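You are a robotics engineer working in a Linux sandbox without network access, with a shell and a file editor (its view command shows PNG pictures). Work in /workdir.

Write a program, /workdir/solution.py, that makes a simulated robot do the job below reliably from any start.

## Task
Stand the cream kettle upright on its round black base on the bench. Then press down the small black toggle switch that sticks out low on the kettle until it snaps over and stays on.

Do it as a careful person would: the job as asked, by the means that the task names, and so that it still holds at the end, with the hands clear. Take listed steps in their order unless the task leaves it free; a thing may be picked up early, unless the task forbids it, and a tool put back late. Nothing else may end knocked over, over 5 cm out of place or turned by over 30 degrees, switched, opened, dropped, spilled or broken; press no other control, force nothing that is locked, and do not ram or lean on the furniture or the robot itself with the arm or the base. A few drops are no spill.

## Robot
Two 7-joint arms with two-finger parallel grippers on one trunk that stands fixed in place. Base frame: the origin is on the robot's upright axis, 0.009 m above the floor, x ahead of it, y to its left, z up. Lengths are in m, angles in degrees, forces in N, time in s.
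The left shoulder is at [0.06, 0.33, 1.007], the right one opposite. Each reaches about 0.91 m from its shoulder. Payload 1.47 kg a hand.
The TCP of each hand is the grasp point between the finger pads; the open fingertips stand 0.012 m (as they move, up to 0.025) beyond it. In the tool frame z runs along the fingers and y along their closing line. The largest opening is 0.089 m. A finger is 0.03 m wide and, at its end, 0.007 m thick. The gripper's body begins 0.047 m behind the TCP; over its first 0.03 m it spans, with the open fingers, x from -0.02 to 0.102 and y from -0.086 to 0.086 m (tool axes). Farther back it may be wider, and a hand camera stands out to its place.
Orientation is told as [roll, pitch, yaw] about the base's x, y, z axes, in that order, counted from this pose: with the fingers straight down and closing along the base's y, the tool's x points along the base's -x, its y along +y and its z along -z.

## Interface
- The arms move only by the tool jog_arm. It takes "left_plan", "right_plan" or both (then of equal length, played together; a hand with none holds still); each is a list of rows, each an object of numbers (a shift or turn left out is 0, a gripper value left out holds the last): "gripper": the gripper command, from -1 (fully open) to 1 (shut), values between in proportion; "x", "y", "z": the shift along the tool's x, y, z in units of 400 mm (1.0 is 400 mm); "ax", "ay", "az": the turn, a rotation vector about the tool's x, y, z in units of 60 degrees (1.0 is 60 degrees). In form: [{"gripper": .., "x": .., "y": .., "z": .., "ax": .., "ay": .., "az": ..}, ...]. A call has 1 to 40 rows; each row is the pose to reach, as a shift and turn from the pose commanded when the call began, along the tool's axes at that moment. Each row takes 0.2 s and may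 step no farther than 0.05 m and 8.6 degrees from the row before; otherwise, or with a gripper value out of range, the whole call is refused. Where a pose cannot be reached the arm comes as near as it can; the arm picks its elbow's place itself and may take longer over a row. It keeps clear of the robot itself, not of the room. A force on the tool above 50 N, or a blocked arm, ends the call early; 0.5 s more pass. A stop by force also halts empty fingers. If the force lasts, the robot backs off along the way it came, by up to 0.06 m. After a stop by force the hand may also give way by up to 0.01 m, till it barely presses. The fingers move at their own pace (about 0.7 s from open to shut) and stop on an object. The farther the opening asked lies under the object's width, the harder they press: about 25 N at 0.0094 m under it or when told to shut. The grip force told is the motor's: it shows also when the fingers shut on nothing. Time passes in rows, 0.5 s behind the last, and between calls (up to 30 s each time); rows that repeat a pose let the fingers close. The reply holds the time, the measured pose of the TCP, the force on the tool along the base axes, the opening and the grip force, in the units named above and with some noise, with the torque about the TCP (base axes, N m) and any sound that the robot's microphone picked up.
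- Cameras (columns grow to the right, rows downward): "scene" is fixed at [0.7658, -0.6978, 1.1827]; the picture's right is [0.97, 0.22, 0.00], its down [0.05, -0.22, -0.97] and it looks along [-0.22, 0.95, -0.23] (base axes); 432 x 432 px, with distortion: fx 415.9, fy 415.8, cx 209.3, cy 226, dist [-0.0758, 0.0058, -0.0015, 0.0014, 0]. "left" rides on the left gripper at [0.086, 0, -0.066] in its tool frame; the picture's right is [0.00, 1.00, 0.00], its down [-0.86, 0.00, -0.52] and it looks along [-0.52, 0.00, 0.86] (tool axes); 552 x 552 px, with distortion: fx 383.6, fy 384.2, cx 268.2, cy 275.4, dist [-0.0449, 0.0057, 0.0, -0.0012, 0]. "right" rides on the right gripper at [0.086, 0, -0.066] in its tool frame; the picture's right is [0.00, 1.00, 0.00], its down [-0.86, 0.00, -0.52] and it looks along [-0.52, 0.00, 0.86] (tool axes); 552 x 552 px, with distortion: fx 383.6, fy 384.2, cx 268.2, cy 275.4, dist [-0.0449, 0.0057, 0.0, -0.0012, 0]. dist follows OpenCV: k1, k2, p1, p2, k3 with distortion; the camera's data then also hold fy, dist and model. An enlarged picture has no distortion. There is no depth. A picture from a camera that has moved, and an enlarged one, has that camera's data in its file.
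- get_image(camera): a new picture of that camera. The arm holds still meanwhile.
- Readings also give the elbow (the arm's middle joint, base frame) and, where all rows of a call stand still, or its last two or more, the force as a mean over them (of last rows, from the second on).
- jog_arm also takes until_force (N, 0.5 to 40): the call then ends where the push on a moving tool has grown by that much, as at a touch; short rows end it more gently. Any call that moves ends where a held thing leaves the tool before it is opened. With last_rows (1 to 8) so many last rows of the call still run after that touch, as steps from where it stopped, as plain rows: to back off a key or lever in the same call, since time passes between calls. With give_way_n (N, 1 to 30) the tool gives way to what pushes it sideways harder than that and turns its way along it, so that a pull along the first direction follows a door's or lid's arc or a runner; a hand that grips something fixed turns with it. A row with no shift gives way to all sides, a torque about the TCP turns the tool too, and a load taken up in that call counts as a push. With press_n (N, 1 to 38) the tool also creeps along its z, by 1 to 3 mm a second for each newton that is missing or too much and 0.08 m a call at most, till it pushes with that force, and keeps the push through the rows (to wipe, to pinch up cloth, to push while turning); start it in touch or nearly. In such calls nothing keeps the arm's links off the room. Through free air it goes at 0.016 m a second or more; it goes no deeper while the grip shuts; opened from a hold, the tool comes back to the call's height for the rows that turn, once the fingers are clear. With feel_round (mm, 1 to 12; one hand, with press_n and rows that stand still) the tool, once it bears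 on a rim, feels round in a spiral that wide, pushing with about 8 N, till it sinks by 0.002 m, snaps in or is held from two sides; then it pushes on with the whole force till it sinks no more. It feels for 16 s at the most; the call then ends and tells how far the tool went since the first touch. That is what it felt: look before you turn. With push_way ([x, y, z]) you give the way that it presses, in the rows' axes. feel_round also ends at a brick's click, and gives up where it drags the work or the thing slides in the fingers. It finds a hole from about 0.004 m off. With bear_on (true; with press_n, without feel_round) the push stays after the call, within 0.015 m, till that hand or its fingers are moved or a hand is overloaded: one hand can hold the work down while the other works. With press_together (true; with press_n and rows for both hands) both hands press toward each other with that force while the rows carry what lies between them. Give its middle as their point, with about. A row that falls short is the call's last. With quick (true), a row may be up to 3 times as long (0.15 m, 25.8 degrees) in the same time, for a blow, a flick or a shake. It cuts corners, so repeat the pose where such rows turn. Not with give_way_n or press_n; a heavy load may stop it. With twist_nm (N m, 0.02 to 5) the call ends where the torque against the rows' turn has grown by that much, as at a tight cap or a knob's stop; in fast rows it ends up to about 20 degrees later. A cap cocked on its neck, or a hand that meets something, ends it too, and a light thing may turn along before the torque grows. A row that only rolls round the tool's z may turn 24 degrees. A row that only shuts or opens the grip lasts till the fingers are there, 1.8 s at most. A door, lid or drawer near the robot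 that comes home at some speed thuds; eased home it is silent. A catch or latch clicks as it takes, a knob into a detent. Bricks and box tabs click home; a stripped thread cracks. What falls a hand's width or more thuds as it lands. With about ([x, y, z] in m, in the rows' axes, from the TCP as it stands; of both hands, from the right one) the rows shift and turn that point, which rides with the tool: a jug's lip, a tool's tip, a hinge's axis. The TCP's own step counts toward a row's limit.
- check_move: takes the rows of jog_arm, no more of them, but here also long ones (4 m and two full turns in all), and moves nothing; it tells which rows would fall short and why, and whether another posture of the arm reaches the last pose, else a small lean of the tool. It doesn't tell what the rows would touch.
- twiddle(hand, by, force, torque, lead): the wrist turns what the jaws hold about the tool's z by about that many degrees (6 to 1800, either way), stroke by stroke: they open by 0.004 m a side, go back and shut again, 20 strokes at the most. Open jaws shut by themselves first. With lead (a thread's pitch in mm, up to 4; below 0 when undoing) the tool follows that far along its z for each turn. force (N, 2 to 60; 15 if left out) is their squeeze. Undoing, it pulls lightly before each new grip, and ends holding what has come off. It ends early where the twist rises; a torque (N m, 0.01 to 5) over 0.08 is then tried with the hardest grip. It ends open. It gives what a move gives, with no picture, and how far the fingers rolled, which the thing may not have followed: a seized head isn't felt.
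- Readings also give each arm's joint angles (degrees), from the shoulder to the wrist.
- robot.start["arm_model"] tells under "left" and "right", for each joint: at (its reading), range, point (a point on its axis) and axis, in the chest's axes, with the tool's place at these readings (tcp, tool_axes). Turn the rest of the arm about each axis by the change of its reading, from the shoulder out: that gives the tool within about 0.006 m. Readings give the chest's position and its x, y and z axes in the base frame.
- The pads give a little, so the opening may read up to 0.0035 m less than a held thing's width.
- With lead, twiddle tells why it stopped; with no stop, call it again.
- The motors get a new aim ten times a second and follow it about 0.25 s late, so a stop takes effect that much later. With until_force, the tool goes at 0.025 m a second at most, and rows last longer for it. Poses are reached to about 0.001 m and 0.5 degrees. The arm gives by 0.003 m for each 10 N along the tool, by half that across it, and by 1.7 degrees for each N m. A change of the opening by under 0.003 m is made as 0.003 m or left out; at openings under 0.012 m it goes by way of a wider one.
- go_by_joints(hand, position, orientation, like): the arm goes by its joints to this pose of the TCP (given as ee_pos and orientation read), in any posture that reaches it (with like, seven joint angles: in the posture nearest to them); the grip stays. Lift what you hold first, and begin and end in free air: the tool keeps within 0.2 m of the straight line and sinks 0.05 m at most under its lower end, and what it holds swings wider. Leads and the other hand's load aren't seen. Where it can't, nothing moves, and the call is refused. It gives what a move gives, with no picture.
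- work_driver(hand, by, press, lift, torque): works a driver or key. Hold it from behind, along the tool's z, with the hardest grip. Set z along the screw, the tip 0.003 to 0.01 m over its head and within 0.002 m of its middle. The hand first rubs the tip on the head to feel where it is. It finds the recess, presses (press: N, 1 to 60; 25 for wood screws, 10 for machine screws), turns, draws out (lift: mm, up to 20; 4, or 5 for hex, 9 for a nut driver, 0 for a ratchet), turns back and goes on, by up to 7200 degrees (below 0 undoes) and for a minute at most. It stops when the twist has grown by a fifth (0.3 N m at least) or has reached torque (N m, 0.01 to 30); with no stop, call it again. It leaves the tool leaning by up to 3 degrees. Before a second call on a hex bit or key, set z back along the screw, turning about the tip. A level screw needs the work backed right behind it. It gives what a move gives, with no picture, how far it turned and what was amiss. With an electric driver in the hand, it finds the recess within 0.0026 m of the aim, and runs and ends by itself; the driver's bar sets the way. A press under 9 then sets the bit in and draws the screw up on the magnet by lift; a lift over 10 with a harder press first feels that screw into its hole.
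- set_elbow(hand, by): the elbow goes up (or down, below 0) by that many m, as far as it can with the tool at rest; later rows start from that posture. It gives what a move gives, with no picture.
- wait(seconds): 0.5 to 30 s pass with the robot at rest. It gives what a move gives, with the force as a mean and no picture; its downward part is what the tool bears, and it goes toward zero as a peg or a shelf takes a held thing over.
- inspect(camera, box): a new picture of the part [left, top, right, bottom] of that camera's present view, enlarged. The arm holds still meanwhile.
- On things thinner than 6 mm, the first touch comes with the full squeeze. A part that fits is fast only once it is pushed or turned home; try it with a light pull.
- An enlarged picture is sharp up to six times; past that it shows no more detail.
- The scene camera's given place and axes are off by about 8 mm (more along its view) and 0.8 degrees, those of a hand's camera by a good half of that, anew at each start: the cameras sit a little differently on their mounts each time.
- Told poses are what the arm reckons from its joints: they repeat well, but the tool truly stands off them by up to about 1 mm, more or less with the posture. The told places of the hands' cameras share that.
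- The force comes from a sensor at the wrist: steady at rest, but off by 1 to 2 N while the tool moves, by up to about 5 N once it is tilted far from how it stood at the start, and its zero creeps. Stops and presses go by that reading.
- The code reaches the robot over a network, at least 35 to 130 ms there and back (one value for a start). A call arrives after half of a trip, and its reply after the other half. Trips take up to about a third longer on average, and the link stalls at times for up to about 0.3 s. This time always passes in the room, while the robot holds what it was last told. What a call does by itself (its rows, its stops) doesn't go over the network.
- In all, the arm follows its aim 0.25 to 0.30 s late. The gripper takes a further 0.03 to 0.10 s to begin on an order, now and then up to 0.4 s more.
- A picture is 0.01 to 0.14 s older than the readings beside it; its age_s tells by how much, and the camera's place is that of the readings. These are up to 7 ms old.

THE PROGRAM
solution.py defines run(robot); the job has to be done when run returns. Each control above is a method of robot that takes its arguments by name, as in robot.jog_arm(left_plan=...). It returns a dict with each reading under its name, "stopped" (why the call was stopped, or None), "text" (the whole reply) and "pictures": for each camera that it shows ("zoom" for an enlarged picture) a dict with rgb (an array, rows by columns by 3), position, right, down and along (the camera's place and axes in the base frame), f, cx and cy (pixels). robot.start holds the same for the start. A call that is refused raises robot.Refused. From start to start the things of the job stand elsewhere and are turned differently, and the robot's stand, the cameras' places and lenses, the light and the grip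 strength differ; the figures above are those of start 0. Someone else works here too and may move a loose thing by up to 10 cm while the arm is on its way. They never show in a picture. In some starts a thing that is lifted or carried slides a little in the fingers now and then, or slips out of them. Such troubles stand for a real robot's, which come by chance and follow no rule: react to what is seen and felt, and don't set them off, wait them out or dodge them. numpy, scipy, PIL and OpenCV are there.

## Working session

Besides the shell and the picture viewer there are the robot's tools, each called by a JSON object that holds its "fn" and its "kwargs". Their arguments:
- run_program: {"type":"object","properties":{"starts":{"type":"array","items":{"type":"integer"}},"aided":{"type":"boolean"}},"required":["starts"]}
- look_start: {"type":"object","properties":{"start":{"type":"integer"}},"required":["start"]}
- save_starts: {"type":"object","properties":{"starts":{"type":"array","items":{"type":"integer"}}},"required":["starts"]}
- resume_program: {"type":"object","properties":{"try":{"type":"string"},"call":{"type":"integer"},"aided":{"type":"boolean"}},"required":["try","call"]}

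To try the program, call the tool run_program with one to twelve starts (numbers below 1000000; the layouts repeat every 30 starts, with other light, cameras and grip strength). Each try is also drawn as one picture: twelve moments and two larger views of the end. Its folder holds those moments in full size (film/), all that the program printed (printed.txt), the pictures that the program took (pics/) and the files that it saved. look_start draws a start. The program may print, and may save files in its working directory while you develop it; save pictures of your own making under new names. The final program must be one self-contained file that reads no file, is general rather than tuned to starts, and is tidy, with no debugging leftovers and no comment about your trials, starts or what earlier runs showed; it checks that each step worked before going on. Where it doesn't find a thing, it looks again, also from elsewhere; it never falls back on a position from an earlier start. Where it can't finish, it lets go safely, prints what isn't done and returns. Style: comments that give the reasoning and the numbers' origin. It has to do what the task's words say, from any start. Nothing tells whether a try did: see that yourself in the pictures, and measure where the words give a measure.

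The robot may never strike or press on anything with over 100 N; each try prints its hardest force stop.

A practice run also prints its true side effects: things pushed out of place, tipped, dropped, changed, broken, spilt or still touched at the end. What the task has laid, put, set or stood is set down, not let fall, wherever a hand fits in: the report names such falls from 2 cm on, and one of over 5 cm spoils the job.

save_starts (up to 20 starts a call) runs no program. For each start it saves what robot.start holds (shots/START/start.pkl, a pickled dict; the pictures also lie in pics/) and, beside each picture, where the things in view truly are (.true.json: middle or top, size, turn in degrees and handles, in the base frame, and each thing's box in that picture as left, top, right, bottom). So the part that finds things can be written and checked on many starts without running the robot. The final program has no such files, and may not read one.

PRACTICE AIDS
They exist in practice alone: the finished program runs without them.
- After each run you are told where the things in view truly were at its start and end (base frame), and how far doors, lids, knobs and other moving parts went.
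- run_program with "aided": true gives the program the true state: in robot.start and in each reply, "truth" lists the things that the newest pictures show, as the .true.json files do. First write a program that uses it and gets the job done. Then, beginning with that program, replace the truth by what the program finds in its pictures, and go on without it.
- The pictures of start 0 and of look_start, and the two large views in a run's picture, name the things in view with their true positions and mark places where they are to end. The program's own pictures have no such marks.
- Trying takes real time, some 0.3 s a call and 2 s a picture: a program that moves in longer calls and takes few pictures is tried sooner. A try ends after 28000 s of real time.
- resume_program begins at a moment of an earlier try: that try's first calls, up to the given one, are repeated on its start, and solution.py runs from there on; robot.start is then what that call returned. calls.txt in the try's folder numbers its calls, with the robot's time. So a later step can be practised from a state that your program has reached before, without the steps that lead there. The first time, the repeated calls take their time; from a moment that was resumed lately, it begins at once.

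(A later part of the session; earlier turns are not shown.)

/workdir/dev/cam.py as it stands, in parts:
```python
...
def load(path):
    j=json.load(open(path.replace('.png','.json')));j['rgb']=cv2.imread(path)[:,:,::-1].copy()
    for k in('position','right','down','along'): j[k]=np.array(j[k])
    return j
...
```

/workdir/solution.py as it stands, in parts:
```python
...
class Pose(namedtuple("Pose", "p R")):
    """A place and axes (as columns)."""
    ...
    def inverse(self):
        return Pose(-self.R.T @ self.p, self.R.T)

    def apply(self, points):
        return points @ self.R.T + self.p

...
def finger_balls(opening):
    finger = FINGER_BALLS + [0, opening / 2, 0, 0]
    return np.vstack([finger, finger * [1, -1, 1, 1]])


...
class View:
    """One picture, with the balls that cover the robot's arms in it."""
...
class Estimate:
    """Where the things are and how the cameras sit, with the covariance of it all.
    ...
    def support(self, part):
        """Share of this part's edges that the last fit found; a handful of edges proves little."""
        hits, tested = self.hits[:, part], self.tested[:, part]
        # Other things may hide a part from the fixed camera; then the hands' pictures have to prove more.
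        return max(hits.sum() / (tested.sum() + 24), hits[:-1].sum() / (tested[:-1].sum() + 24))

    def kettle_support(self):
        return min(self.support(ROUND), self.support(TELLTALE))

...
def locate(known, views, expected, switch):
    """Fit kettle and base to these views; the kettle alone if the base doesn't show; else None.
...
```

{"fn": "run_program", "kwargs": {"starts": [480000,510001,540002,570004,600005,630006,660008,690009,720011,750012,780013,810014], "aided": false}}

```text
start 480000: the program ran to its end; ended at 211 s after 162 calls; force stops 0; side effects: none; picture: runs/023_start480000/film.png
truly, at the start (base frame, m): kettle middle [0.76, 0.142, 0.939], turned -40.0 degrees; kettle base top [0.677, -0.137, 0.858], turned 1.0 degrees; kettle switch middle [0.716, 0.053, 0.863], turned to -0.0 degrees (shut 0.0, open 14.0); kettle lid middle [0.739, 0.161, 1.04], turned to -0.0 degrees (shut 0.0, open 82.0)
truly, at the end (base frame, m): kettle middle [0.691, -0.163, 0.955], turned -59.0 degrees; kettle switch middle [0.621, -0.232, 0.87], turned to 14.0 degrees (shut 0.0, open 14.0); kettle lid middle [0.677, -0.139, 1.056], turned to -0.0 degrees (shut 0.0, open 82.0); kettle base middle [0.677, -0.137, 0.853], turned -179.0 degrees
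truly, parts that move: kettle switch turns from 0 (shut) to 14 (open) degrees: -0 at the start, -0 to 14 on the way, 14 at the end; kettle lid turns from 0 (shut) to 82 (open) degrees: -0 at the start, -0 to -0 on the way, -0 at the end; tea bench right drawer slides from 0 (shut) to 370 (open) mm: 63.9 at the start, 63.9 to 63.9 on the way, 63.9 at the end
Looking again: the arm finds no way to the kettle.
Looking again: the arm came into a posture that does not suit the move.
Done: the kettle stands on its base and its switch is on.

start 510001: the program ran to its end; ended at 153 s after 111 calls; force stops 0; side effects: none; picture: runs/023_start510001/film.png
truly, at the start (base frame, m): kettle middle [0.742, 0.073, 0.948], turned -171.0 degrees; kettle base top [0.753, -0.17, 0.867], turned -103.0 degrees; kettle switch middle [0.703, 0.164, 0.872], turned to -0.0 degrees (shut 0.0, open 14.0)
truly, at the end (base frame, m): kettle middle [0.721, -0.174, 0.964], turned -169.0 degrees; kettle switch middle [0.681, -0.085, 0.879], turned to 14.0 degrees (shut 0.0, open 14.0); kettle lid middle [0.749, -0.17, 1.065], turned to -0.0 degrees (shut 0.0, open 82.0); kettle base middle [0.753, -0.17, 0.862], turned 77.0 degrees
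truly, parts that move: kettle switch turns from 0 (shut) to 14 (open) degrees: -0 at the start, -0 to 14 on the way, 14 at the end; kettle lid turns from 0 (shut) to 82 (open) degrees: -0 at the start, -0 to -0 on the way, -0 at the end; tea bench right drawer slides from 0 (shut) to 370 (open) mm: 33.5 at the start, 33.5 to 33.5 on the way, 33.5 at the end
Done: the kettle stands on its base and its switch is on.

start 540002: the program ran to its end; ended at 148 s after 119 calls; force stops 0; side effects: none; picture: runs/023_start540002/film.png
truly, at the start (base frame, m): kettle middle [0.692, 0.178, 0.948], turned -114.0 degrees; kettle base top [0.714, -0.12, 0.867], turned 98.0 degrees; kettle switch middle [0.594, 0.195, 0.872], turned to -0.0 degrees (shut 0.0, open 14.0); kettle lid middle [0.704, 0.204, 1.049], turned to -0.0 degrees (shut 0.0, open 82.0)
truly, at the end (base frame, m): kettle middle [0.693, -0.143, 0.964], turned -129.0 degrees; kettle switch middle [0.605, -0.101, 0.879], turned to 14.0 degrees (shut 0.0, open 14.0); kettle lid middle [0.712, -0.122, 1.065], turned to -0.0 degrees (shut 0.0, open 82.0); kettle base middle [0.714, -0.12, 0.861], turned -82.0 degrees
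truly, parts that move: kettle switch turns from 0 (shut) to 14 (open) degrees: -0 at the start, -0 to 14 on the way, 14 at the end; kettle lid turns from 0 (shut) to 82 (open) degrees: -0 at the start, -0 to -0 on the way, -0 at the end; tea bench right drawer slides from 0 (shut) to 370 (open) mm: 50.6 at the start, 50.6 to 50.6 on the way, 50.6 at the end
Done: the kettle stands on its base and its switch is on.

start 570004: the program ran to its end; ended at 225 s after 173 calls; force stops 0; side effects: none; picture: runs/023_start570004/film.png
truly, at the start (base frame, m): kettle middle [0.87, 0.172, 0.951], turned -101.0 degrees; kettle base top [0.912, -0.205, 0.87], turned -85.0 degrees; kettle switch middle [0.77, 0.166, 0.875], turned to -0.0 degrees (shut 0.0, open 14.0)
truly, at the end (base frame, m): kettle middle [0.897, -0.232, 0.967], turned -120.0 degrees; kettle switch middle [0.802, -0.204, 0.882], turned to 14.0 degrees (shut 0.0, open 14.0); kettle lid middle [0.911, -0.208, 1.068], turned to -0.0 degrees (shut 0.0, open 82.0)
truly, parts that move: kettle switch turns from 0 (shut) to 14 (open) degrees: -0 at the start, -0 to 14 on the way, 14 at the end; kettle lid turns from 0 (shut) to 82 (open) degrees: -0 at the start, -0 to -0 on the way, -0 at the end; tea bench right drawer slides from 0 (shut) to 370 (open) mm: 69.8 at the start, 69.8 to 69.8 on the way, 69.8 at the end
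Done: the kettle stands on its base and its switch is on.

start 600005: the program ran to its end; ended at 166 s after 127 calls; force stops 0; side effects: none; picture: runs/023_start600005/film.png
truly, at the start (base frame, m): kettle middle [0.674, 0.135, 0.946], turned -156.0 degrees; kettle base top [0.776, -0.133, 0.865], turned 97.0 degrees; kettle switch middle [0.613, 0.213, 0.87], turned to -0.0 degrees (shut 0.0, open 14.0); kettle lid middle [0.7, 0.145, 1.047], turned to -0.0 degrees (shut 0.0, open 82.0); lid middle [0.656, 0.387, 0.907], turned -85.0 degrees
truly, at the end (base frame, m): kettle middle [0.746, -0.143, 0.962], turned -160.0 degrees; kettle switch middle [0.692, -0.061, 0.877], turned to 14.0 degrees (shut 0.0, open 14.0); kettle lid middle [0.773, -0.134, 1.063], turned to -0.0 degrees (shut 0.0, open 82.0); kettle base middle [0.776, -0.133, 0.86], turned -83.0 degrees
truly, parts that move: kettle switch turns from 0 (shut) to 14 (open) degrees: -0 at the start, -0 to 14 on the way, 14 at the end; kettle lid turns from 0 (shut) to 82 (open) degrees: -0 at the start, -0 to -0 on the way, -0 at the end; microwave power dial turns from 0 (shut) to 180 (open) degrees: 180 at the start, 180 to 180 on the way, 180 at the end; tea bench right drawer slides from 0 (shut) to 370 (open) mm: 43.2 at the start, 43.2 to 43.2 on the way, 43.2 at the end
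Done: the kettle stands on its base and its switch is on.

start 630006: the program ran to its end; ended at 195 s after 135 calls; force stops 0; side effects: none; picture: runs/023_start630006/film.png
truly, at the start (base frame, m): kettle middle [0.773, 0.036, 0.945], turned -173.0 degrees; kettle base top [0.846, -0.235, 0.864], turned 143.0 degrees; kettle switch middle [0.737, 0.129, 0.869], turned to -0.0 degrees (shut 0.0, open 14.0)
truly, at the end (base frame, m): kettle middle [0.815, -0.221, 0.961], turned 160.0 degrees; kettle switch middle [0.825, -0.123, 0.876], turned to 14.0 degrees (shut 0.0, open 14.0); kettle lid middle [0.841, -0.231, 1.062], turned to -0.0 degrees (shut 0.0, open 82.0)
truly, parts that move: kettle switch turns from 0 (shut) to 14 (open) degrees: -0 at the start, -0 to 14 on the way, 14 at the end; kettle lid turns from 0 (shut) to 82 (open) degrees: -0 at the start, -0 to -0 on the way, -0 at the end; tea bench right drawer slides from 0 (shut) to 370 (open) mm: 54.5 at the start, 54.5 to 54.5 on the way, 54.5 at the end
Done: the kettle stands on its base and its switch is on.

start 660008: the program ran to its end; ended at 151 s after 127 calls; force stops 0; side effects: none; picture: runs/023_start660008/film.png
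truly, at the start (base frame, m): kettle middle [0.7, -0.027, 0.945], turned 88.0 degrees; kettle base top [0.782, -0.354, 0.864], turned -96.0 degrees; kettle switch middle [0.797, -0.007, 0.87], turned to -0.0 degrees (shut 0.0, open 14.0); kettle lid middle [0.698, -0.055, 1.046], turned to -0.0 degrees (shut 0.0, open 82.0)
truly, at the end (base frame, m): kettle middle [0.761, -0.329, 0.961], turned 131.0 degrees; kettle switch middle [0.817, -0.248, 0.876], turned to 14.0 degrees (shut 0.0, open 14.0); kettle lid middle [0.779, -0.35, 1.062], turned to -0.0 degrees (shut 0.0, open 82.0); kettle base middle [0.782, -0.354, 0.859], turned 84.0 degrees
truly, parts that move: kettle switch turns from 0 (shut) to 14 (open) degrees: -0 at the start, -0 to 14 on the way, 14 at the end; kettle lid turns from 0 (shut) to 82 (open) degrees: -0 at the start, -0 to -0 on the way, -0 at the end; tea bench right drawer slides from 0 (shut) to 370 (open) mm: 69.3 at the start, 69.3 to 69.3 on the way, 69.3 at the end
Done: the kettle stands on its base and its switch is on.

start 690009: the program ran to its end; ended at 163 s after 119 calls; force stops 0; side effects: none; picture: runs/023_start690009/film.png
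truly, at the start (base frame, m): kettle middle [0.728, 0.117, 0.947], turned -69.0 degrees; kettle base top [0.772, -0.299, 0.866], turned -95.0 degrees; kettle switch middle [0.647, 0.059, 0.871], turned to -0.0 degrees (shut 0.0, open 14.0); kettle lid middle [0.719, 0.143, 1.048], turned to -0.0 degrees (shut 0.0, open 82.0)
truly, at the end (base frame, m): kettle middle [0.782, -0.328, 0.963], turned -70.0 degrees; kettle switch middle [0.701, -0.383, 0.878], turned to 14.0 degrees (shut 0.0, open 14.0); kettle lid middle [0.773, -0.302, 1.064], turned to -0.0 degrees (shut 0.0, open 82.0); kettle base middle [0.772, -0.299, 0.861], turned 85.0 degrees
truly, parts that move: kettle switch turns from 0 (shut) to 14 (open) degrees: -0 at the start, -0 to 14 on the way, 14 at the end; kettle lid turns from 0 (shut) to 82 (open) degrees: -0 at the start, -0 to -0 on the way, -0 at the end; tea bench right drawer slides from 0 (shut) to 370 (open) mm: 0 at the start, 0 to 0 on the way, 0 at the end
Done: the kettle stands on its base and its switch is on.

start 720011: the program ran to its end; ended at 205 s after 145 calls; force stops 0; side effects: none; picture: runs/023_start720011/film.png
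truly, at the start (base frame, m): kettle middle [0.912, 0.166, 0.952], turned -85.0 degrees; kettle base top [0.716, -0.284, 0.87], turned -152.0 degrees; kettle switch middle [0.817, 0.134, 0.876], turned to -0.0 degrees (shut 0.0, open 14.0)
truly, at the end (base frame, m): kettle middle [0.696, -0.308, 0.968], turned -130.0 degrees; kettle switch middle [0.608, -0.265, 0.882], turned to 14.0 degrees (shut 0.0, open 14.0); kettle lid middle [0.715, -0.287, 1.069], turned to -0.0 degrees (shut 0.0, open 82.0); kettle base middle [0.716, -0.284, 0.865], turned 28.0 degrees
truly, parts that move: kettle switch turns from 0 (shut) to 14 (open) degrees: -0 at the start, -0 to 14 on the way, 14 at the end; kettle lid turns from 0 (shut) to 82 (open) degrees: -0 at the start, -0 to -0 on the way, -0 at the end; microwave power dial turns from 0 (shut) to 180 (open) degrees: 180 at the start, 180 to 180 on the way, 180 at the end; microwave timer dial turns from 0 (shut) to 300 (open) degrees: 0 at the start, 0 to 0 on the way, 0 at the end; tea bench left drawer slides from 0 (shut) to 370 (open) mm: 0 at the start, 0 to 0 on the way, 0 at the end; microwave door turns from 0 (shut) to 100 (open) degrees: 0 at the start, 0 to 0 on the way, 0 at the end; tea bench right drawer slides from 0 (shut) to 370 (open) mm: 50 at the start, 50 to 50 on the way, 50 at the end
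Done: the kettle stands on its base and its switch is on.

start 750012: the program ran to its end; ended at 152 s after 118 calls; force stops 0; side effects: none; picture: runs/023_start750012/film.png
truly, at the start (base frame, m): kettle middle [0.665, 0.303, 0.946], turned 87.0 degrees; kettle base top [0.732, -0.051, 0.864], turned -87.0 degrees; kettle switch middle [0.763, 0.322, 0.87], turned to -0.0 degrees (shut 0.0, open 14.0); kettle lid middle [0.663, 0.275, 1.047], turned to -0.0 degrees (shut 0.0, open 82.0)
truly, at the end (base frame, m): kettle middle [0.721, -0.022, 0.962], turned 112.0 degrees; kettle switch middle [0.801, 0.035, 0.876], turned to 14.0 degrees (shut 0.0, open 14.0); kettle lid middle [0.731, -0.049, 1.063], turned to -0.0 degrees (shut 0.0, open 82.0); kettle base middle [0.732, -0.051, 0.859], turned 93.0 degrees
truly, parts that move: kettle switch turns from 0 (shut) to 14 (open) degrees: -0 at the start, -0 to 14 on the way, 14 at the end; kettle lid turns from 0 (shut) to 82 (open) degrees: -0 at the start, -0 to -0 on the way, -0 at the end; microwave power dial turns from 0 (shut) to 180 (open) degrees: 180 at the start, 180 to 180 on the way, 180 at the end; microwave timer dial turns from 0 (shut) to 300 (open) degrees: 0 at the start, 0 to 0 on the way, 0 at the end; tea bench left drawer slides from 0 (shut) to 370 (open) mm: 43.4 at the start, 43.4 to 43.4 on the way, 43.4 at the end; tea bench right drawer slides from 0 (shut) to 370 (open) mm: 0 at the start, 0 to 0 on the way, 0 at the end
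Done: the kettle stands on its base and its switch is on.

start 780013: the program ran to its end; ended at 170 s after 119 calls; force stops 0; side effects: none; picture: runs/023_start780013/film.png
truly, at the start (base frame, m): kettle middle [0.701, 0.152, 0.94], turned -58.0 degrees; kettle base top [0.793, -0.293, 0.859], turned -94.0 degrees; kettle switch middle [0.632, 0.08, 0.865], turned to -0.0 degrees (shut 0.0, open 14.0)
truly, at the end (base frame, m): kettle middle [0.801, -0.318, 0.956], turned -71.0 degrees; kettle switch middle [0.718, -0.371, 0.871], turned to 14.0 degrees (shut 0.0, open 14.0); kettle lid middle [0.792, -0.291, 1.057], turned to -0.0 degrees (shut 0.0, open 82.0); kettle base middle [0.793, -0.293, 0.854], turned 86.0 degrees
truly, parts that move: kettle switch turns from 0 (shut) to 14 (open) degrees: -0 at the start, -0 to 14 on the way, 14 at the end; kettle lid turns from 0 (shut) to 82 (open) degrees: -0 at the start, -0 to -0 on the way, -0 at the end; tea bench right drawer slides from 0 (shut) to 370 (open) mm: 52 at the start, 52 to 52 on the way, 52 at the end
Done: the kettle stands on its base and its switch is on.

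start 810014: the program ran to its end; ended at 152 s after 117 calls; force stops 0; side effects: none; picture: runs/023_start810014/film.png
truly, at the start (base frame, m): kettle middle [0.737, 0.101, 0.943], turned 126.0 degrees; kettle base top [0.701, -0.236, 0.862], turned -129.0 degrees; kettle switch middle [0.8, 0.178, 0.868], turned to -0.0 degrees (shut 0.0, open 14.0); kettle lid middle [0.753, 0.078, 1.044], turned to -0.0 degrees (shut 0.0, open 82.0)
truly, at the end (base frame, m): kettle middle [0.676, -0.215, 0.959], turned 140.0 degrees; kettle switch middle [0.72, -0.126, 0.874], turned to 14.0 degrees (shut 0.0, open 14.0); kettle lid middle [0.697, -0.233, 1.06], turned to -0.0 degrees (shut 0.0, open 82.0); kettle base middle [0.701, -0.236, 0.857], turned 51.0 degrees
truly, parts that move: kettle switch turns from 0 (shut) to 14 (open) degrees: -0 at the start, -0 to 14 on the way, 14 at the end; kettle lid turns from 0 (shut) to 82 (open) degrees: -0 at the start, -0 to -0 on the way, -0 at the end; tea bench left drawer slides from 0 (shut) to 370 (open) mm: 62.7 at the start, 62.7 to 62.7 on the way, 62.7 at the end; microwave timer dial turns from 0 (shut) to 300 (open) degrees: 0 at the start, 0 to 0 on the way, 0 at the end; microwave power dial turns from 0 (shut) to 180 (open) degrees: 180 at the start, 180 to 180 on the way, 180 at the end; tea bench right drawer slides from 0 (shut) to 370 (open) mm: 36.6 at the start, 36.6 to 36.6 on the way, 36.6 at the end
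Done: the kettle stands on its base and its switch is on.
```

{"fn": "run_program", "kwargs": {"starts": [840016,870018,900019,930020,960025,990028,999987,45011,75004,105017,135019,165016], "aided": false}}

```text
start 840016: the program ran to its end; ended at 152 s after 115 calls; force stops 0; side effects: none; picture: runs/024_start840016/film.png
truly, at the start (base frame, m): kettle middle [0.828, 0.13, 0.94], turned 50.0 degrees; kettle base top [0.67, -0.204, 0.858], turned -44.0 degrees; kettle switch middle [0.917, 0.086, 0.864], turned to -0.0 degrees (shut 0.0, open 14.0)
truly, at the end (base frame, m): kettle middle [0.693, -0.184, 0.956], turned 39.0 degrees; kettle switch middle [0.771, -0.243, 0.87], turned to 14.0 degrees (shut 0.0, open 14.0); kettle lid middle [0.67, -0.201, 1.056], turned to -0.0 degrees (shut 0.0, open 82.0); kettle base middle [0.67, -0.204, 0.853], turned 136.0 degrees
truly, parts that move: kettle switch turns from 0 (shut) to 14 (open) degrees: -0 at the start, -0 to 14 on the way, 14 at the end; kettle lid turns from 0 (shut) to 82 (open) degrees: -0 at the start, -0 to -0 on the way, -0 at the end; microwave power dial turns from 0 (shut) to 180 (open) degrees: 180 at the start, 180 to 180 on the way, 180 at the end; microwave timer dial turns from 0 (shut) to 300 (open) degrees: 0 at the start, 0 to 0 on the way, 0 at the end; tea bench left drawer slides from 0 (shut) to 370 (open) mm: 0 at the start, 0 to 0 on the way, 0 at the end; tea bench right drawer slides from 0 (shut) to 370 (open) mm: 0 at the start, 0 to 0 on the way, 0 at the end
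Done: the kettle stands on its base and its switch is on.

start 870018: the program ran to its end; ended at 186 s after 134 calls; force stops 0; side effects: none; picture: runs/024_start870018/film.png
truly, at the start (base frame, m): kettle middle [0.627, 0.256, 0.943], turned -74.0 degrees; kettle base top [0.849, -0.086, 0.862], turned -124.0 degrees; kettle switch middle [0.54, 0.207, 0.867], turned to -0.0 degrees (shut 0.0, open 14.0); kettle lid middle [0.62, 0.283, 1.044], turned to -0.0 degrees (shut 0.0, open 82.0)
truly, at the end (base frame, m): kettle middle [0.832, -0.111, 0.959], turned -119.0 degrees; kettle switch middle [0.738, -0.085, 0.874], turned to 14.0 degrees (shut 0.0, open 14.0); kettle lid middle [0.847, -0.087, 1.06], turned to -0.0 degrees (shut 0.0, open 82.0)
truly, parts that move: kettle switch turns from 0 (shut) to 14 (open) degrees: -0 at the start, -0 to 14 on the way, 14 at the end; kettle lid turns from 0 (shut) to 82 (open) degrees: -0 at the start, -0 to -0 on the way, -0 at the end; tea bench right drawer slides from 0 (shut) to 370 (open) mm: 0 at the start, 0 to 0 on the way, 0 at the end
Done: the kettle stands on its base and its switch is on.

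start 900019: the program ran to its end; ended at 268 s after 181 calls; force stops 0; side effects: none; picture: runs/024_start900019/film.png
truly, at the start (base frame, m): kettle middle [0.711, 0.253, 0.948], turned 38.0 degrees; kettle base top [0.787, -0.116, 0.866], turned -143.0 degrees; kettle switch middle [0.789, 0.191, 0.872], turned to -0.0 degrees (shut 0.0, open 14.0); kettle lid middle [0.688, 0.237, 1.049], turned to -0.0 degrees (shut 0.0, open 82.0)
truly, at the end (base frame, m): kettle middle [0.756, -0.105, 0.964], turned 161.0 degrees; kettle switch middle [0.765, -0.007, 0.878], turned to 14.0 degrees (shut 0.0, open 14.0); kettle lid middle [0.782, -0.114, 1.065], turned to -0.0 degrees (shut 0.0, open 82.0); kettle base middle [0.787, -0.116, 0.861], turned 37.0 degrees
truly, parts that move: kettle switch turns from 0 (shut) to 14 (open) degrees: -0 at the start, -0 to 14 on the way, 14 at the end; kettle lid turns from 0 (shut) to 82 (open) degrees: -0 at the start, -0 to -0 on the way, -0 at the end; microwave power dial turns from 0 (shut) to 180 (open) degrees: 180 at the start, 180 to 180 on the way, 180 at the end; microwave timer dial turns from 0 (shut) to 300 (open) degrees: 0 at the start, 0 to 0 on the way, 0 at the end; tea bench left drawer slides from 0 (shut) to 370 (open) mm: 50.4 at the start, 50.4 to 50.4 on the way, 50.4 at the end; tea bench right drawer slides from 0 (shut) to 370 (open) mm: 0 at the start, 0 to 0 on the way, 0 at the end
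Done: the kettle stands on its base and its switch is on.

start 930020: the program ran to its end; ended at 148 s after 119 calls; force stops 0; side effects: none; picture: runs/024_start930020/film.png
truly, at the start (base frame, m): kettle middle [0.851, 0.073, 0.947], turned -164.0 degrees; kettle base top [0.695, -0.166, 0.866], turned -96.0 degrees; kettle switch middle [0.801, 0.16, 0.871], turned to -0.0 degrees (shut 0.0, open 14.0)
truly, at the end (base frame, m): kettle middle [0.665, -0.178, 0.963], turned -159.0 degrees; kettle switch middle [0.609, -0.097, 0.878], turned to 14.0 degrees (shut 0.0, open 14.0); kettle lid middle [0.691, -0.169, 1.064], turned to -0.0 degrees (shut 0.0, open 82.0); kettle base middle [0.695, -0.166, 0.861], turned 84.0 degrees
truly, parts that move: kettle switch turns from 0 (shut) to 14 (open) degrees: -0 at the start, -0 to 14 on the way, 14 at the end; kettle lid turns from 0 (shut) to 82 (open) degrees: -0 at the start, -0 to -0 on the way, -0 at the end; tea bench right drawer slides from 0 (shut) to 370 (open) mm: 0 at the start, 0 to 0 on the way, 0 at the end
Done: the kettle stands on its base and its switch is on.

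start 960025: the program ran to its end; ended at 156 s after 118 calls; force stops 0; side effects: none; picture: runs/024_start960025/film.png
truly, at the start (base frame, m): kettle middle [0.563, 0.209, 0.95], turned 174.0 degrees; kettle base top [0.839, -0.023, 0.868], turned -129.0 degrees; kettle switch middle [0.548, 0.308, 0.874], turned to -0.0 degrees (shut 0.0, open 14.0); kettle lid middle [0.59, 0.206, 1.05], turned to -0.0 degrees (shut 0.0, open 82.0)
truly, at the end (base frame, m): kettle middle [0.809, -0.013, 0.966], turned 160.0 degrees; kettle switch middle [0.819, 0.085, 0.88], turned to 14.0 degrees (shut 0.0, open 14.0); kettle lid middle [0.835, -0.023, 1.066], turned to -0.0 degrees (shut 0.0, open 82.0)
truly, parts that move: kettle switch turns from 0 (shut) to 14 (open) degrees: -0 at the start, -0 to 14 on the way, 14 at the end; kettle lid turns from 0 (shut) to 82 (open) degrees: -0 at the start, -0 to -0 on the way, -0 at the end; tea bench right drawer slides from 0 (shut) to 370 (open) mm: 0 at the start, 0 to 0 on the way, 0 at the end
Done: the kettle stands on its base and its switch is on.

start 990028: the program ran to its end; ended at 234 s after 151 calls; force stops 0; side effects: none; picture: runs/024_start990028/film.png
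truly, at the start (base frame, m): kettle middle [0.769, 0.15, 0.941], turned 170.0 degrees; kettle base top [0.804, -0.23, 0.859], turned -104.0 degrees; kettle switch middle [0.762, 0.249, 0.865], turned to -0.0 degrees (shut 0.0, open 14.0)
truly, at the end (base frame, m): kettle middle [0.772, -0.215, 0.957], turned 160.0 degrees; kettle switch middle [0.783, -0.117, 0.871], turned to 14.0 degrees (shut 0.0, open 14.0); kettle lid middle [0.798, -0.225, 1.058], turned to -0.0 degrees (shut 0.0, open 82.0); lid middle [0.636, 0.395, 0.902], turned -84.0 degrees; lunch box middle [0.636, 0.395, 0.873], turned -84.0 degrees; kettle base middle [0.804, -0.23, 0.854], turned 76.0 degrees
truly, parts that move: kettle switch turns from 0 (shut) to 14 (open) degrees: -0 at the start, -0 to 14 on the way, 14 at the end; kettle lid turns from 0 (shut) to 82 (open) degrees: -0 at the start, -0 to -0 on the way, -0 at the end; microwave power dial turns from 0 (shut) to 180 (open) degrees: 180 at the start, 180 to 180 on the way, 180 at the end; microwave timer dial turns from 0 (shut) to 300 (open) degrees: 0 at the start, 0 to 0 on the way, 0 at the end; tea bench left drawer slides from 0 (shut) to 370 (open) mm: 38 at the start, 38 to 38 on the way, 38 at the end; tea bench right drawer slides from 0 (shut) to 370 (open) mm: 0 at the start, 0 to 0 on the way, 0 at the end
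Done: the kettle stands on its base and its switch is on.

start 999987: the program ran to its end; ended at 152 s after 116 calls; force stops 0; side effects: none; picture: runs/024_start999987/film.png
truly, at the start (base frame, m): kettle middle [0.742, -0.424, 0.943], turned 37.0 degrees; kettle base top [0.376, -0.657, 0.862], turned -146.0 degrees; kettle switch middle [0.819, -0.487, 0.867], turned to -0.0 degrees (shut 0.0, open 14.0)
truly, at the end (base frame, m): kettle middle [0.407, -0.66, 0.959], turned -12.0 degrees; kettle lid middle [0.38, -0.654, 1.06], turned to -0.0 degrees (shut 0.0, open 82.0); kettle base middle [0.376, -0.657, 0.856], turned 34.0 degrees
truly, parts that move: kettle switch turns from 0 (shut) to 14 (open) degrees: -0 at the start, -0 to 14 on the way, 14 at the end; kettle lid turns from 0 (shut) to 82 (open) degrees: -0 at the start, -0 to -0 on the way, -0 at the end; microwave power dial turns from 0 (shut) to 180 (open) degrees: 180 at the start, 180 to 180 on the way, 180 at the end; microwave timer dial turns from 0 (shut) to 300 (open) degrees: 0 at the start, 0 to 0 on the way, 0 at the end; tea bench left drawer slides from 0 (shut) to 370 (open) mm: 0 at the start, 0 to 0 on the way, 0 at the end; tea bench right drawer slides from 0 (shut) to 370 (open) mm: 0 at the start, 0 to 0 on the way, 0 at the end
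Done: the kettle stands on its base and its switch is on.

start 45011: the program ran to its end; ended at 216 s after 147 calls; force stops 0; side effects: none; picture: runs/024_start45011/film.png
truly, at the start (base frame, m): kettle middle [0.912, 0.166, 0.952], turned -85.0 degrees; kettle base top [0.716, -0.284, 0.87], turned -152.0 degrees; kettle switch middle [0.817, 0.133, 0.876], turned to -0.0 degrees (shut 0.0, open 14.0); lid middle [0.675, 0.352, 0.913], turned -87.0 degrees; lunch box middle [0.675, 0.352, 0.884], turned -87.0 degrees
truly, at the end (base frame, m): kettle middle [0.696, -0.308, 0.968], turned -130.0 degrees; kettle switch middle [0.607, -0.265, 0.882], turned to 14.0 degrees (shut 0.0, open 14.0); kettle lid middle [0.714, -0.287, 1.069], turned to -0.0 degrees (shut 0.0, open 82.0); kettle base middle [0.716, -0.284, 0.865], turned 28.0 degrees
truly, parts that move: kettle switch turns from 0 (shut) to 14 (open) degrees: -0 at the start, -0 to 14 on the way, 14 at the end; kettle lid turns from 0 (shut) to 82 (open) degrees: -0 at the start, -0 to -0 on the way, -0 at the end; microwave power dial turns from 0 (shut) to 180 (open) degrees: 180 at the start, 180 to 180 on the way, 180 at the end; microwave timer dial turns from 0 (shut) to 300 (open) degrees: 0 at the start, 0 to 0 on the way, 0 at the end; tea bench left drawer slides from 0 (shut) to 370 (open) mm: 0 at the start, 0 to 0 on the way, 0 at the end; microwave door turns from 0 (shut) to 100 (open) degrees: 0 at the start, 0 to 0 on the way, 0 at the end; tea bench right drawer slides from 0 (shut) to 370 (open) mm: 50 at the start, 50 to 50 on the way, 50 at the end
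Done: the kettle stands on its base and its switch is on.

start 75004: the program ran to its end; ended at 238 s after 181 calls; force stops 0; side effects: none; picture: runs/024_start75004/film.png
truly, at the start (base frame, m): kettle middle [0.87, 0.172, 0.951], turned -101.0 degrees; kettle base top [0.912, -0.205, 0.87], turned -85.0 degrees; kettle switch middle [0.77, 0.166, 0.875], turned to -0.0 degrees (shut 0.0, open 14.0)
truly, at the end (base frame, m): kettle middle [0.894, -0.228, 0.967], turned -119.0 degrees; kettle switch middle [0.799, -0.203, 0.882], turned to 14.0 degrees (shut 0.0, open 14.0); kettle lid middle [0.908, -0.204, 1.068], turned to -0.0 degrees (shut 0.0, open 82.0)
truly, parts that move: kettle switch turns from 0 (shut) to 14 (open) degrees: -0 at the start, -0 to 14 on the way, 14 at the end; kettle lid turns from 0 (shut) to 82 (open) degrees: -0 at the start, -0 to -0 on the way, -0 at the end; tea bench right drawer slides from 0 (shut) to 370 (open) mm: 69.8 at the start, 69.8 to 69.8 on the way, 69.8 at the end
Done: the kettle stands on its base and its switch is on.

start 105017: the program ran to its end; ended at 217 s after 150 calls; force stops 0; side effects: none; picture: runs/024_start105017/film.png
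truly, at the start (base frame, m): kettle middle [0.778, 0.133, 0.95], turned -13.0 degrees; kettle base top [0.681, -0.169, 0.869], turned 4.0 degrees; kettle switch middle [0.779, 0.034, 0.874], turned to -0.0 degrees (shut 0.0, open 14.0); kettle lid middle [0.751, 0.14, 1.051], turned to -0.0 degrees (shut 0.0, open 82.0)
truly, at the end (base frame, m): kettle middle [0.661, -0.193, 0.966], turned -129.0 degrees; kettle switch middle [0.572, -0.152, 0.881], turned to 14.0 degrees (shut 0.0, open 14.0); kettle lid middle [0.679, -0.172, 1.067], turned to -0.0 degrees (shut 0.0, open 82.0); kettle base middle [0.681, -0.169, 0.863], turned -176.0 degrees
truly, parts that move: kettle switch turns from 0 (shut) to 14 (open) degrees: -0 at the start, -0 to 14 on the way, 14 at the end; kettle lid turns from 0 (shut) to 82 (open) degrees: -0 at the start, -0 to -0 on the way, -0 at the end; microwave timer dial turns from 0 (shut) to 300 (open) degrees: 0 at the start, 0 to 0 on the way, 0 at the end; microwave power dial turns from 0 (shut) to 180 (open) degrees: 180 at the start, 180 to 180 on the way, 180 at the end; tea bench right drawer slides from 0 (shut) to 370 (open) mm: 51.7 at the start, 51.7 to 51.7 on the way, 51.7 at the end
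Looking again: the kettle has slipped out or is caught.
Done: the kettle stands on its base and its switch is on.

start 135019: the program ran to its end; ended at 234 s after 173 calls; force stops 0; side effects: none; picture: runs/024_start135019/film.png
truly, at the start (base frame, m): kettle middle [0.711, 0.253, 0.948], turned 38.0 degrees; kettle base top [0.787, -0.116, 0.866], turned -143.0 degrees; kettle switch middle [0.789, 0.191, 0.872], turned to -0.0 degrees (shut 0.0, open 14.0); kettle lid middle [0.688, 0.237, 1.049], turned to -0.0 degrees (shut 0.0, open 82.0)
truly, at the end (base frame, m): kettle middle [0.756, -0.105, 0.964], turned 161.0 degrees; kettle switch middle [0.765, -0.007, 0.878], turned to 14.0 degrees (shut 0.0, open 14.0); kettle lid middle [0.783, -0.115, 1.065], turned to -0.0 degrees (shut 0.0, open 82.0); kettle base middle [0.787, -0.116, 0.861], turned 37.0 degrees
truly, parts that move: kettle switch turns from 0 (shut) to 14 (open) degrees: -0 at the start, -0 to 14 on the way, 14 at the end; kettle lid turns from 0 (shut) to 82 (open) degrees: -0 at the start, -0 to -0 on the way, -0 at the end; microwave power dial turns from 0 (shut) to 180 (open) degrees: 180 at the start, 180 to 180 on the way, 180 at the end; microwave timer dial turns from 0 (shut) to 300 (open) degrees: 0 at the start, 0 to 0 on the way, 0 at the end; tea bench left drawer slides from 0 (shut) to 370 (open) mm: 50.4 at the start, 50.4 to 50.4 on the way, 50.4 at the end; tea bench right drawer slides from 0 (shut) to 370 (open) mm: 0 at the start, 0 to 0 on the way, 0 at the end
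Done: the kettle stands on its base and its switch is on.

start 165016: the program ran to its end; ended at 148 s after 116 calls; force stops 0; side effects: none; picture: runs/024_start165016/film.png
truly, at the start (base frame, m): kettle middle [0.828, 0.13, 0.94], turned 50.0 degrees; kettle base top [0.67, -0.204, 0.858], turned -44.0 degrees; kettle switch middle [0.917, 0.086, 0.864], turned to -0.0 degrees (shut 0.0, open 14.0); kettle base middle [0.67, -0.204, 0.853], turned 136.0 degrees
truly, at the end (base frame, m): kettle middle [0.694, -0.184, 0.956], turned 40.0 degrees; kettle switch middle [0.773, -0.243, 0.87], turned to 14.0 degrees (shut 0.0, open 14.0); kettle lid middle [0.672, -0.202, 1.056], turned to -0.0 degrees (shut 0.0, open 82.0); kettle base middle [0.67, -0.204, 0.853], turned 136.0 degrees
truly, parts that move: kettle switch turns from 0 (shut) to 14 (open) degrees: -0 at the start, -0 to 14 on the way, 14 at the end; kettle lid turns from 0 (shut) to 82 (open) degrees: -0 at the start, -0 to -0 on the way, -0 at the end; microwave power dial turns from 0 (shut) to 180 (open) degrees: 180 at the start, 180 to 180 on the way, 180 at the end; microwave timer dial turns from 0 (shut) to 300 (open) degrees: 0 at the start, 0 to 0 on the way, 0 at the end; tea bench left drawer slides from 0 (shut) to 370 (open) mm: 0 at the start, 0 to 0 on the way, 0 at the end; tea bench right drawer slides from 0 (shut) to 370 (open) mm: 0 at the start, 0 to 0 on the way, 0 at the end
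Done: the kettle stands on its base and its switch is on.
```

```bash
cd /workdir && OMP_NUM_THREADS=1 python3 dev/endgap.py 'runs/022*' 'runs/023*' 'runs/024*'
cat > dev/track.py <<'E'
# follow the kettle through the saved pictures of a run, and tell how it lies in the nearer hand
import sys, glob, json, os, numpy as np
sys.path.insert(0, '/workdir')
import solution as S
from PIL import Image
C = np.column_stack([[0,1,0],[-0.857,0,-0.515],[-0.515,0,0.857]])
def tool_of(j):
    R = S.Rotation.from_matrix(np.column_stack([j['right'],j['down'],j['along']]) @ C.T).as_matrix()
    return S.Pose(np.array(j['position']) - R @ S.CAMERA_PLACE, R)
class Hand:
    def __init__(s, t): s.t = t
    def balls(s):
        b = np.vstack([S.HAND_BALLS, S.finger_balls(0.05)]); return s.t.apply(b[:, :3]), b[:, 3]
def looks(d):
    groups = []
    for f in sorted(glob.glob(f'{d}/pics/*.json')):
        n, cam = os.path.basename(f)[:-5].split('_')
        if cam == 'left': groups.append([])
        groups[-1].append((n, cam, f))
    return groups
def track(d):
    world, exp = S.Estimate(), None; prev = None; held = None
    for g in looks(d):
        js = [(cam, json.load(open(f)), f) for _, cam, f in g]
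        tools = [tool_of(j) for cam, j, _ in js if cam in S.HANDS]
        views = []
        for cam, j, f in js:
            if cam == 'zoom': cam = min(js[:3], key=lambda o: np.linalg.norm(np.subtract(o[1]['position'], j['position'])))[0]
            views.append(S.View({**j, 'rgb': np.array(Image.open(f[:-4] + 'png').convert('RGB'))}, cam, [Hand(t) for t in tools]))
        e = S.locate(world, views, tools[held[0]] @ held[1].inverse() if held and tools[held[0]].p[2] < world.bench + 0.25 else exp, 0)
        if e is None: yield g[0][0], None, None; continue
        world, exp = e, e.kettle
        rel = [exp.inverse() @ t for t in tools]; i = int(np.argmin([np.linalg.norm(r.p - S.GRIP_POINT) for r in rel]))
        held = (i, rel[i]) if np.linalg.norm(rel[i].p - S.GRIP_POINT) < 0.05 else None
        yield g[0][0], e, held
if __name__ == '__main__':
    for d in sys.argv[1:]:
        print(d)
        for n, e, held in track(d):
            if e is None: print(n, None); continue
            k = e.kettle
            print(n, 'off', ((k.p - e.base) * 1000).round(1), 'tilt %.1f yaw %.0f' % (k.tilt, k.yaw), 'sup %.2f %.2f' % (e.kettle_support(), e.support(S.BASE)), '' if not held else ((held[1].p - S.GRIP_POINT) * 1000).round(1))
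E
OMP_NUM_THREADS=1 python3 dev/track.py runs/024_start105017 runs/024_start990028
```

```text
120057:0.148 150105:0.153 180231:0.139 210352:0.183 240413:0.130 270534:0.156 300596:0.133 330719:0.130 360887:0.133 390933:0.146 421117:0.141 451240:0.140 480000:0.164 510001:0.170 540002:0.170 570004:0.321 600005:0.190 630006:0.227 660008:0.199 690009:0.194 720011:0.151 750012:0.229 780013:0.212 810014:0.143 105017:0.131 135019:0.212 165016:0.148 45011:0.150 75004:0.322 840016:0.147 870018:0.279 900019:0.212 930020:0.151 960025:0.279 990028:0.201 999987:0.147
runs/024_start105017
000 off [ 65.8 308.8   1. ] tilt 0.4 yaw -14 sup 0.78 0.90 
004 off [6.590e+01 3.083e+02 2.000e-01] tilt 0.2 yaw -13 sup 0.89 0.92 
015 off [ 66.  308.4   0. ] tilt 0.0 yaw -13 sup 0.85 0.91 
022 off [ 66.2 308.6   0. ] tilt 0.1 yaw -13 sup 0.85 0.89 
035 off [-1.900e+00  4.334e+02 -2.000e-01] tilt 0.1 yaw -34 sup 0.85 0.92 
045 off [-2.600e+00  4.341e+02 -1.000e-01] tilt 0.1 yaw -34 sup 0.84 0.90 
052 off [-2.400e+00  4.347e+02 -3.000e-01] tilt 0.1 yaw -34 sup 0.76 0.90 
060 off [-2.800e+00  4.337e+02  3.000e-01] tilt 0.1 yaw -34 sup 0.73 0.90 [ 0.2 -1.1  0.6]
070 off [  5.3 425.5  25.7] tilt 4.9 yaw -34 sup 0.77 0.90 [ 0.1 -0.4  2.2]
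079 off [  1.2 233.1  39.2] tilt 2.5 yaw -79 sup 0.83 0.91 [-0.1 -3.2  3.4]
088 off [ 4.2  2.1 39.3] tilt 2.3 yaw -131 sup 0.82 0.89 [ 0.3 -6.4  4.4]
096 off [-4.7  3.3 28.9] tilt 0.9 yaw -128 sup 0.80 0.88 [ 0.2 -6.4  4.4]
118 off [-0.3 -0.3 16.3] tilt 0.3 yaw -129 sup 0.79 0.87 [ 1.2 -7.2  0.7]
128 off [-0.9  0.2 16.5] tilt 0.1 yaw -129 sup 0.88 0.87 
137 off [-0.8  0.3 16.6] tilt 0.1 yaw -129 sup 0.90 0.87 
145 off [-0.7  0.1 16.6] tilt 0.0 yaw -129 sup 0.89 0.86 
155 off [-0.9  0.2 16.6] tilt 0.1 yaw -129 sup 0.85 0.87 
164 off [-0.7 -0.  16.5] tilt 0.2 yaw -129 sup 0.82 0.86 
runs/024_start990028
000 off [ -3.3 371.4   0.7] tilt 0.6 yaw 170 sup 0.75 0.80 
004 off [ -4.9 373.    0.6] tilt 0.1 yaw 170 sup 0.88 0.90 
014 off [ -5.3 373.6   0.8] tilt 0.1 yaw 170 sup 0.85 0.89 
022 off [ -3.4 365.9  -0.7] tilt 0.2 yaw 170 sup 0.84 0.75 
030 off [-3.900e+00  3.662e+02  2.000e-01] tilt 0.2 yaw 170 sup 0.83 0.00 [-0.4  1.9  0.2]
040 off [ -0.7 365.8  39.3] tilt 2.7 yaw 170 sup 0.80 0.64 [-1.6  3.   0.8]
049 off [ -0.  231.7  39.7] tilt 0.3 yaw 166 sup 0.74 0.75 [-1.5  3.2  0.9]
058 off [ 5.   3.5 31.1] tilt 1.9 yaw 160 sup 0.71 0.83 [0.6 3.8 8.9]
067 off [-2.   5.6 30.1] tilt 0.3 yaw 160 sup 0.70 0.79 [-2.4  6.8  8. ]
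076 off [ 0.8 -0.4 27.4] tilt 1.4 yaw 160 sup 0.70 0.78 [0.2 3.9 8.4]
085 off [-0.8  5.5 29.9] tilt 0.3 yaw 160 sup 0.70 0.78 [-2.4  6.7  7.9]
094 off [-0.2 -1.2 25.9] tilt 1.7 yaw 160 sup 0.70 0.78 [-0.1  3.5  8.1]
103 off [-0.6  3.2 28.7] tilt 0.1 yaw 160 sup 0.70 0.80 [-2.6  6.4  7.9]
118 off [-2.1  4.8 16.6] tilt 0.4 yaw 160 sup 0.71 0.83 [-1.8  6.1  3.9]
129 off [-2.5  4.3 16.2] tilt 0.1 yaw 160 sup 0.76 0.86 
139 off [-2.3  4.7 16.6] tilt 0.1 yaw 160 sup 0.70 0.78 
147 off [-1.8  3.9 16.5] tilt 0.3 yaw 160 sup 0.75 0.73 
157 off [-2.1  4.3 16.3] tilt 0.5 yaw 160 sup 0.77 0.78 
166 off [-2.4  4.4 16.3] tilt 0.0 yaw 160 sup 0.70 0.86 
```

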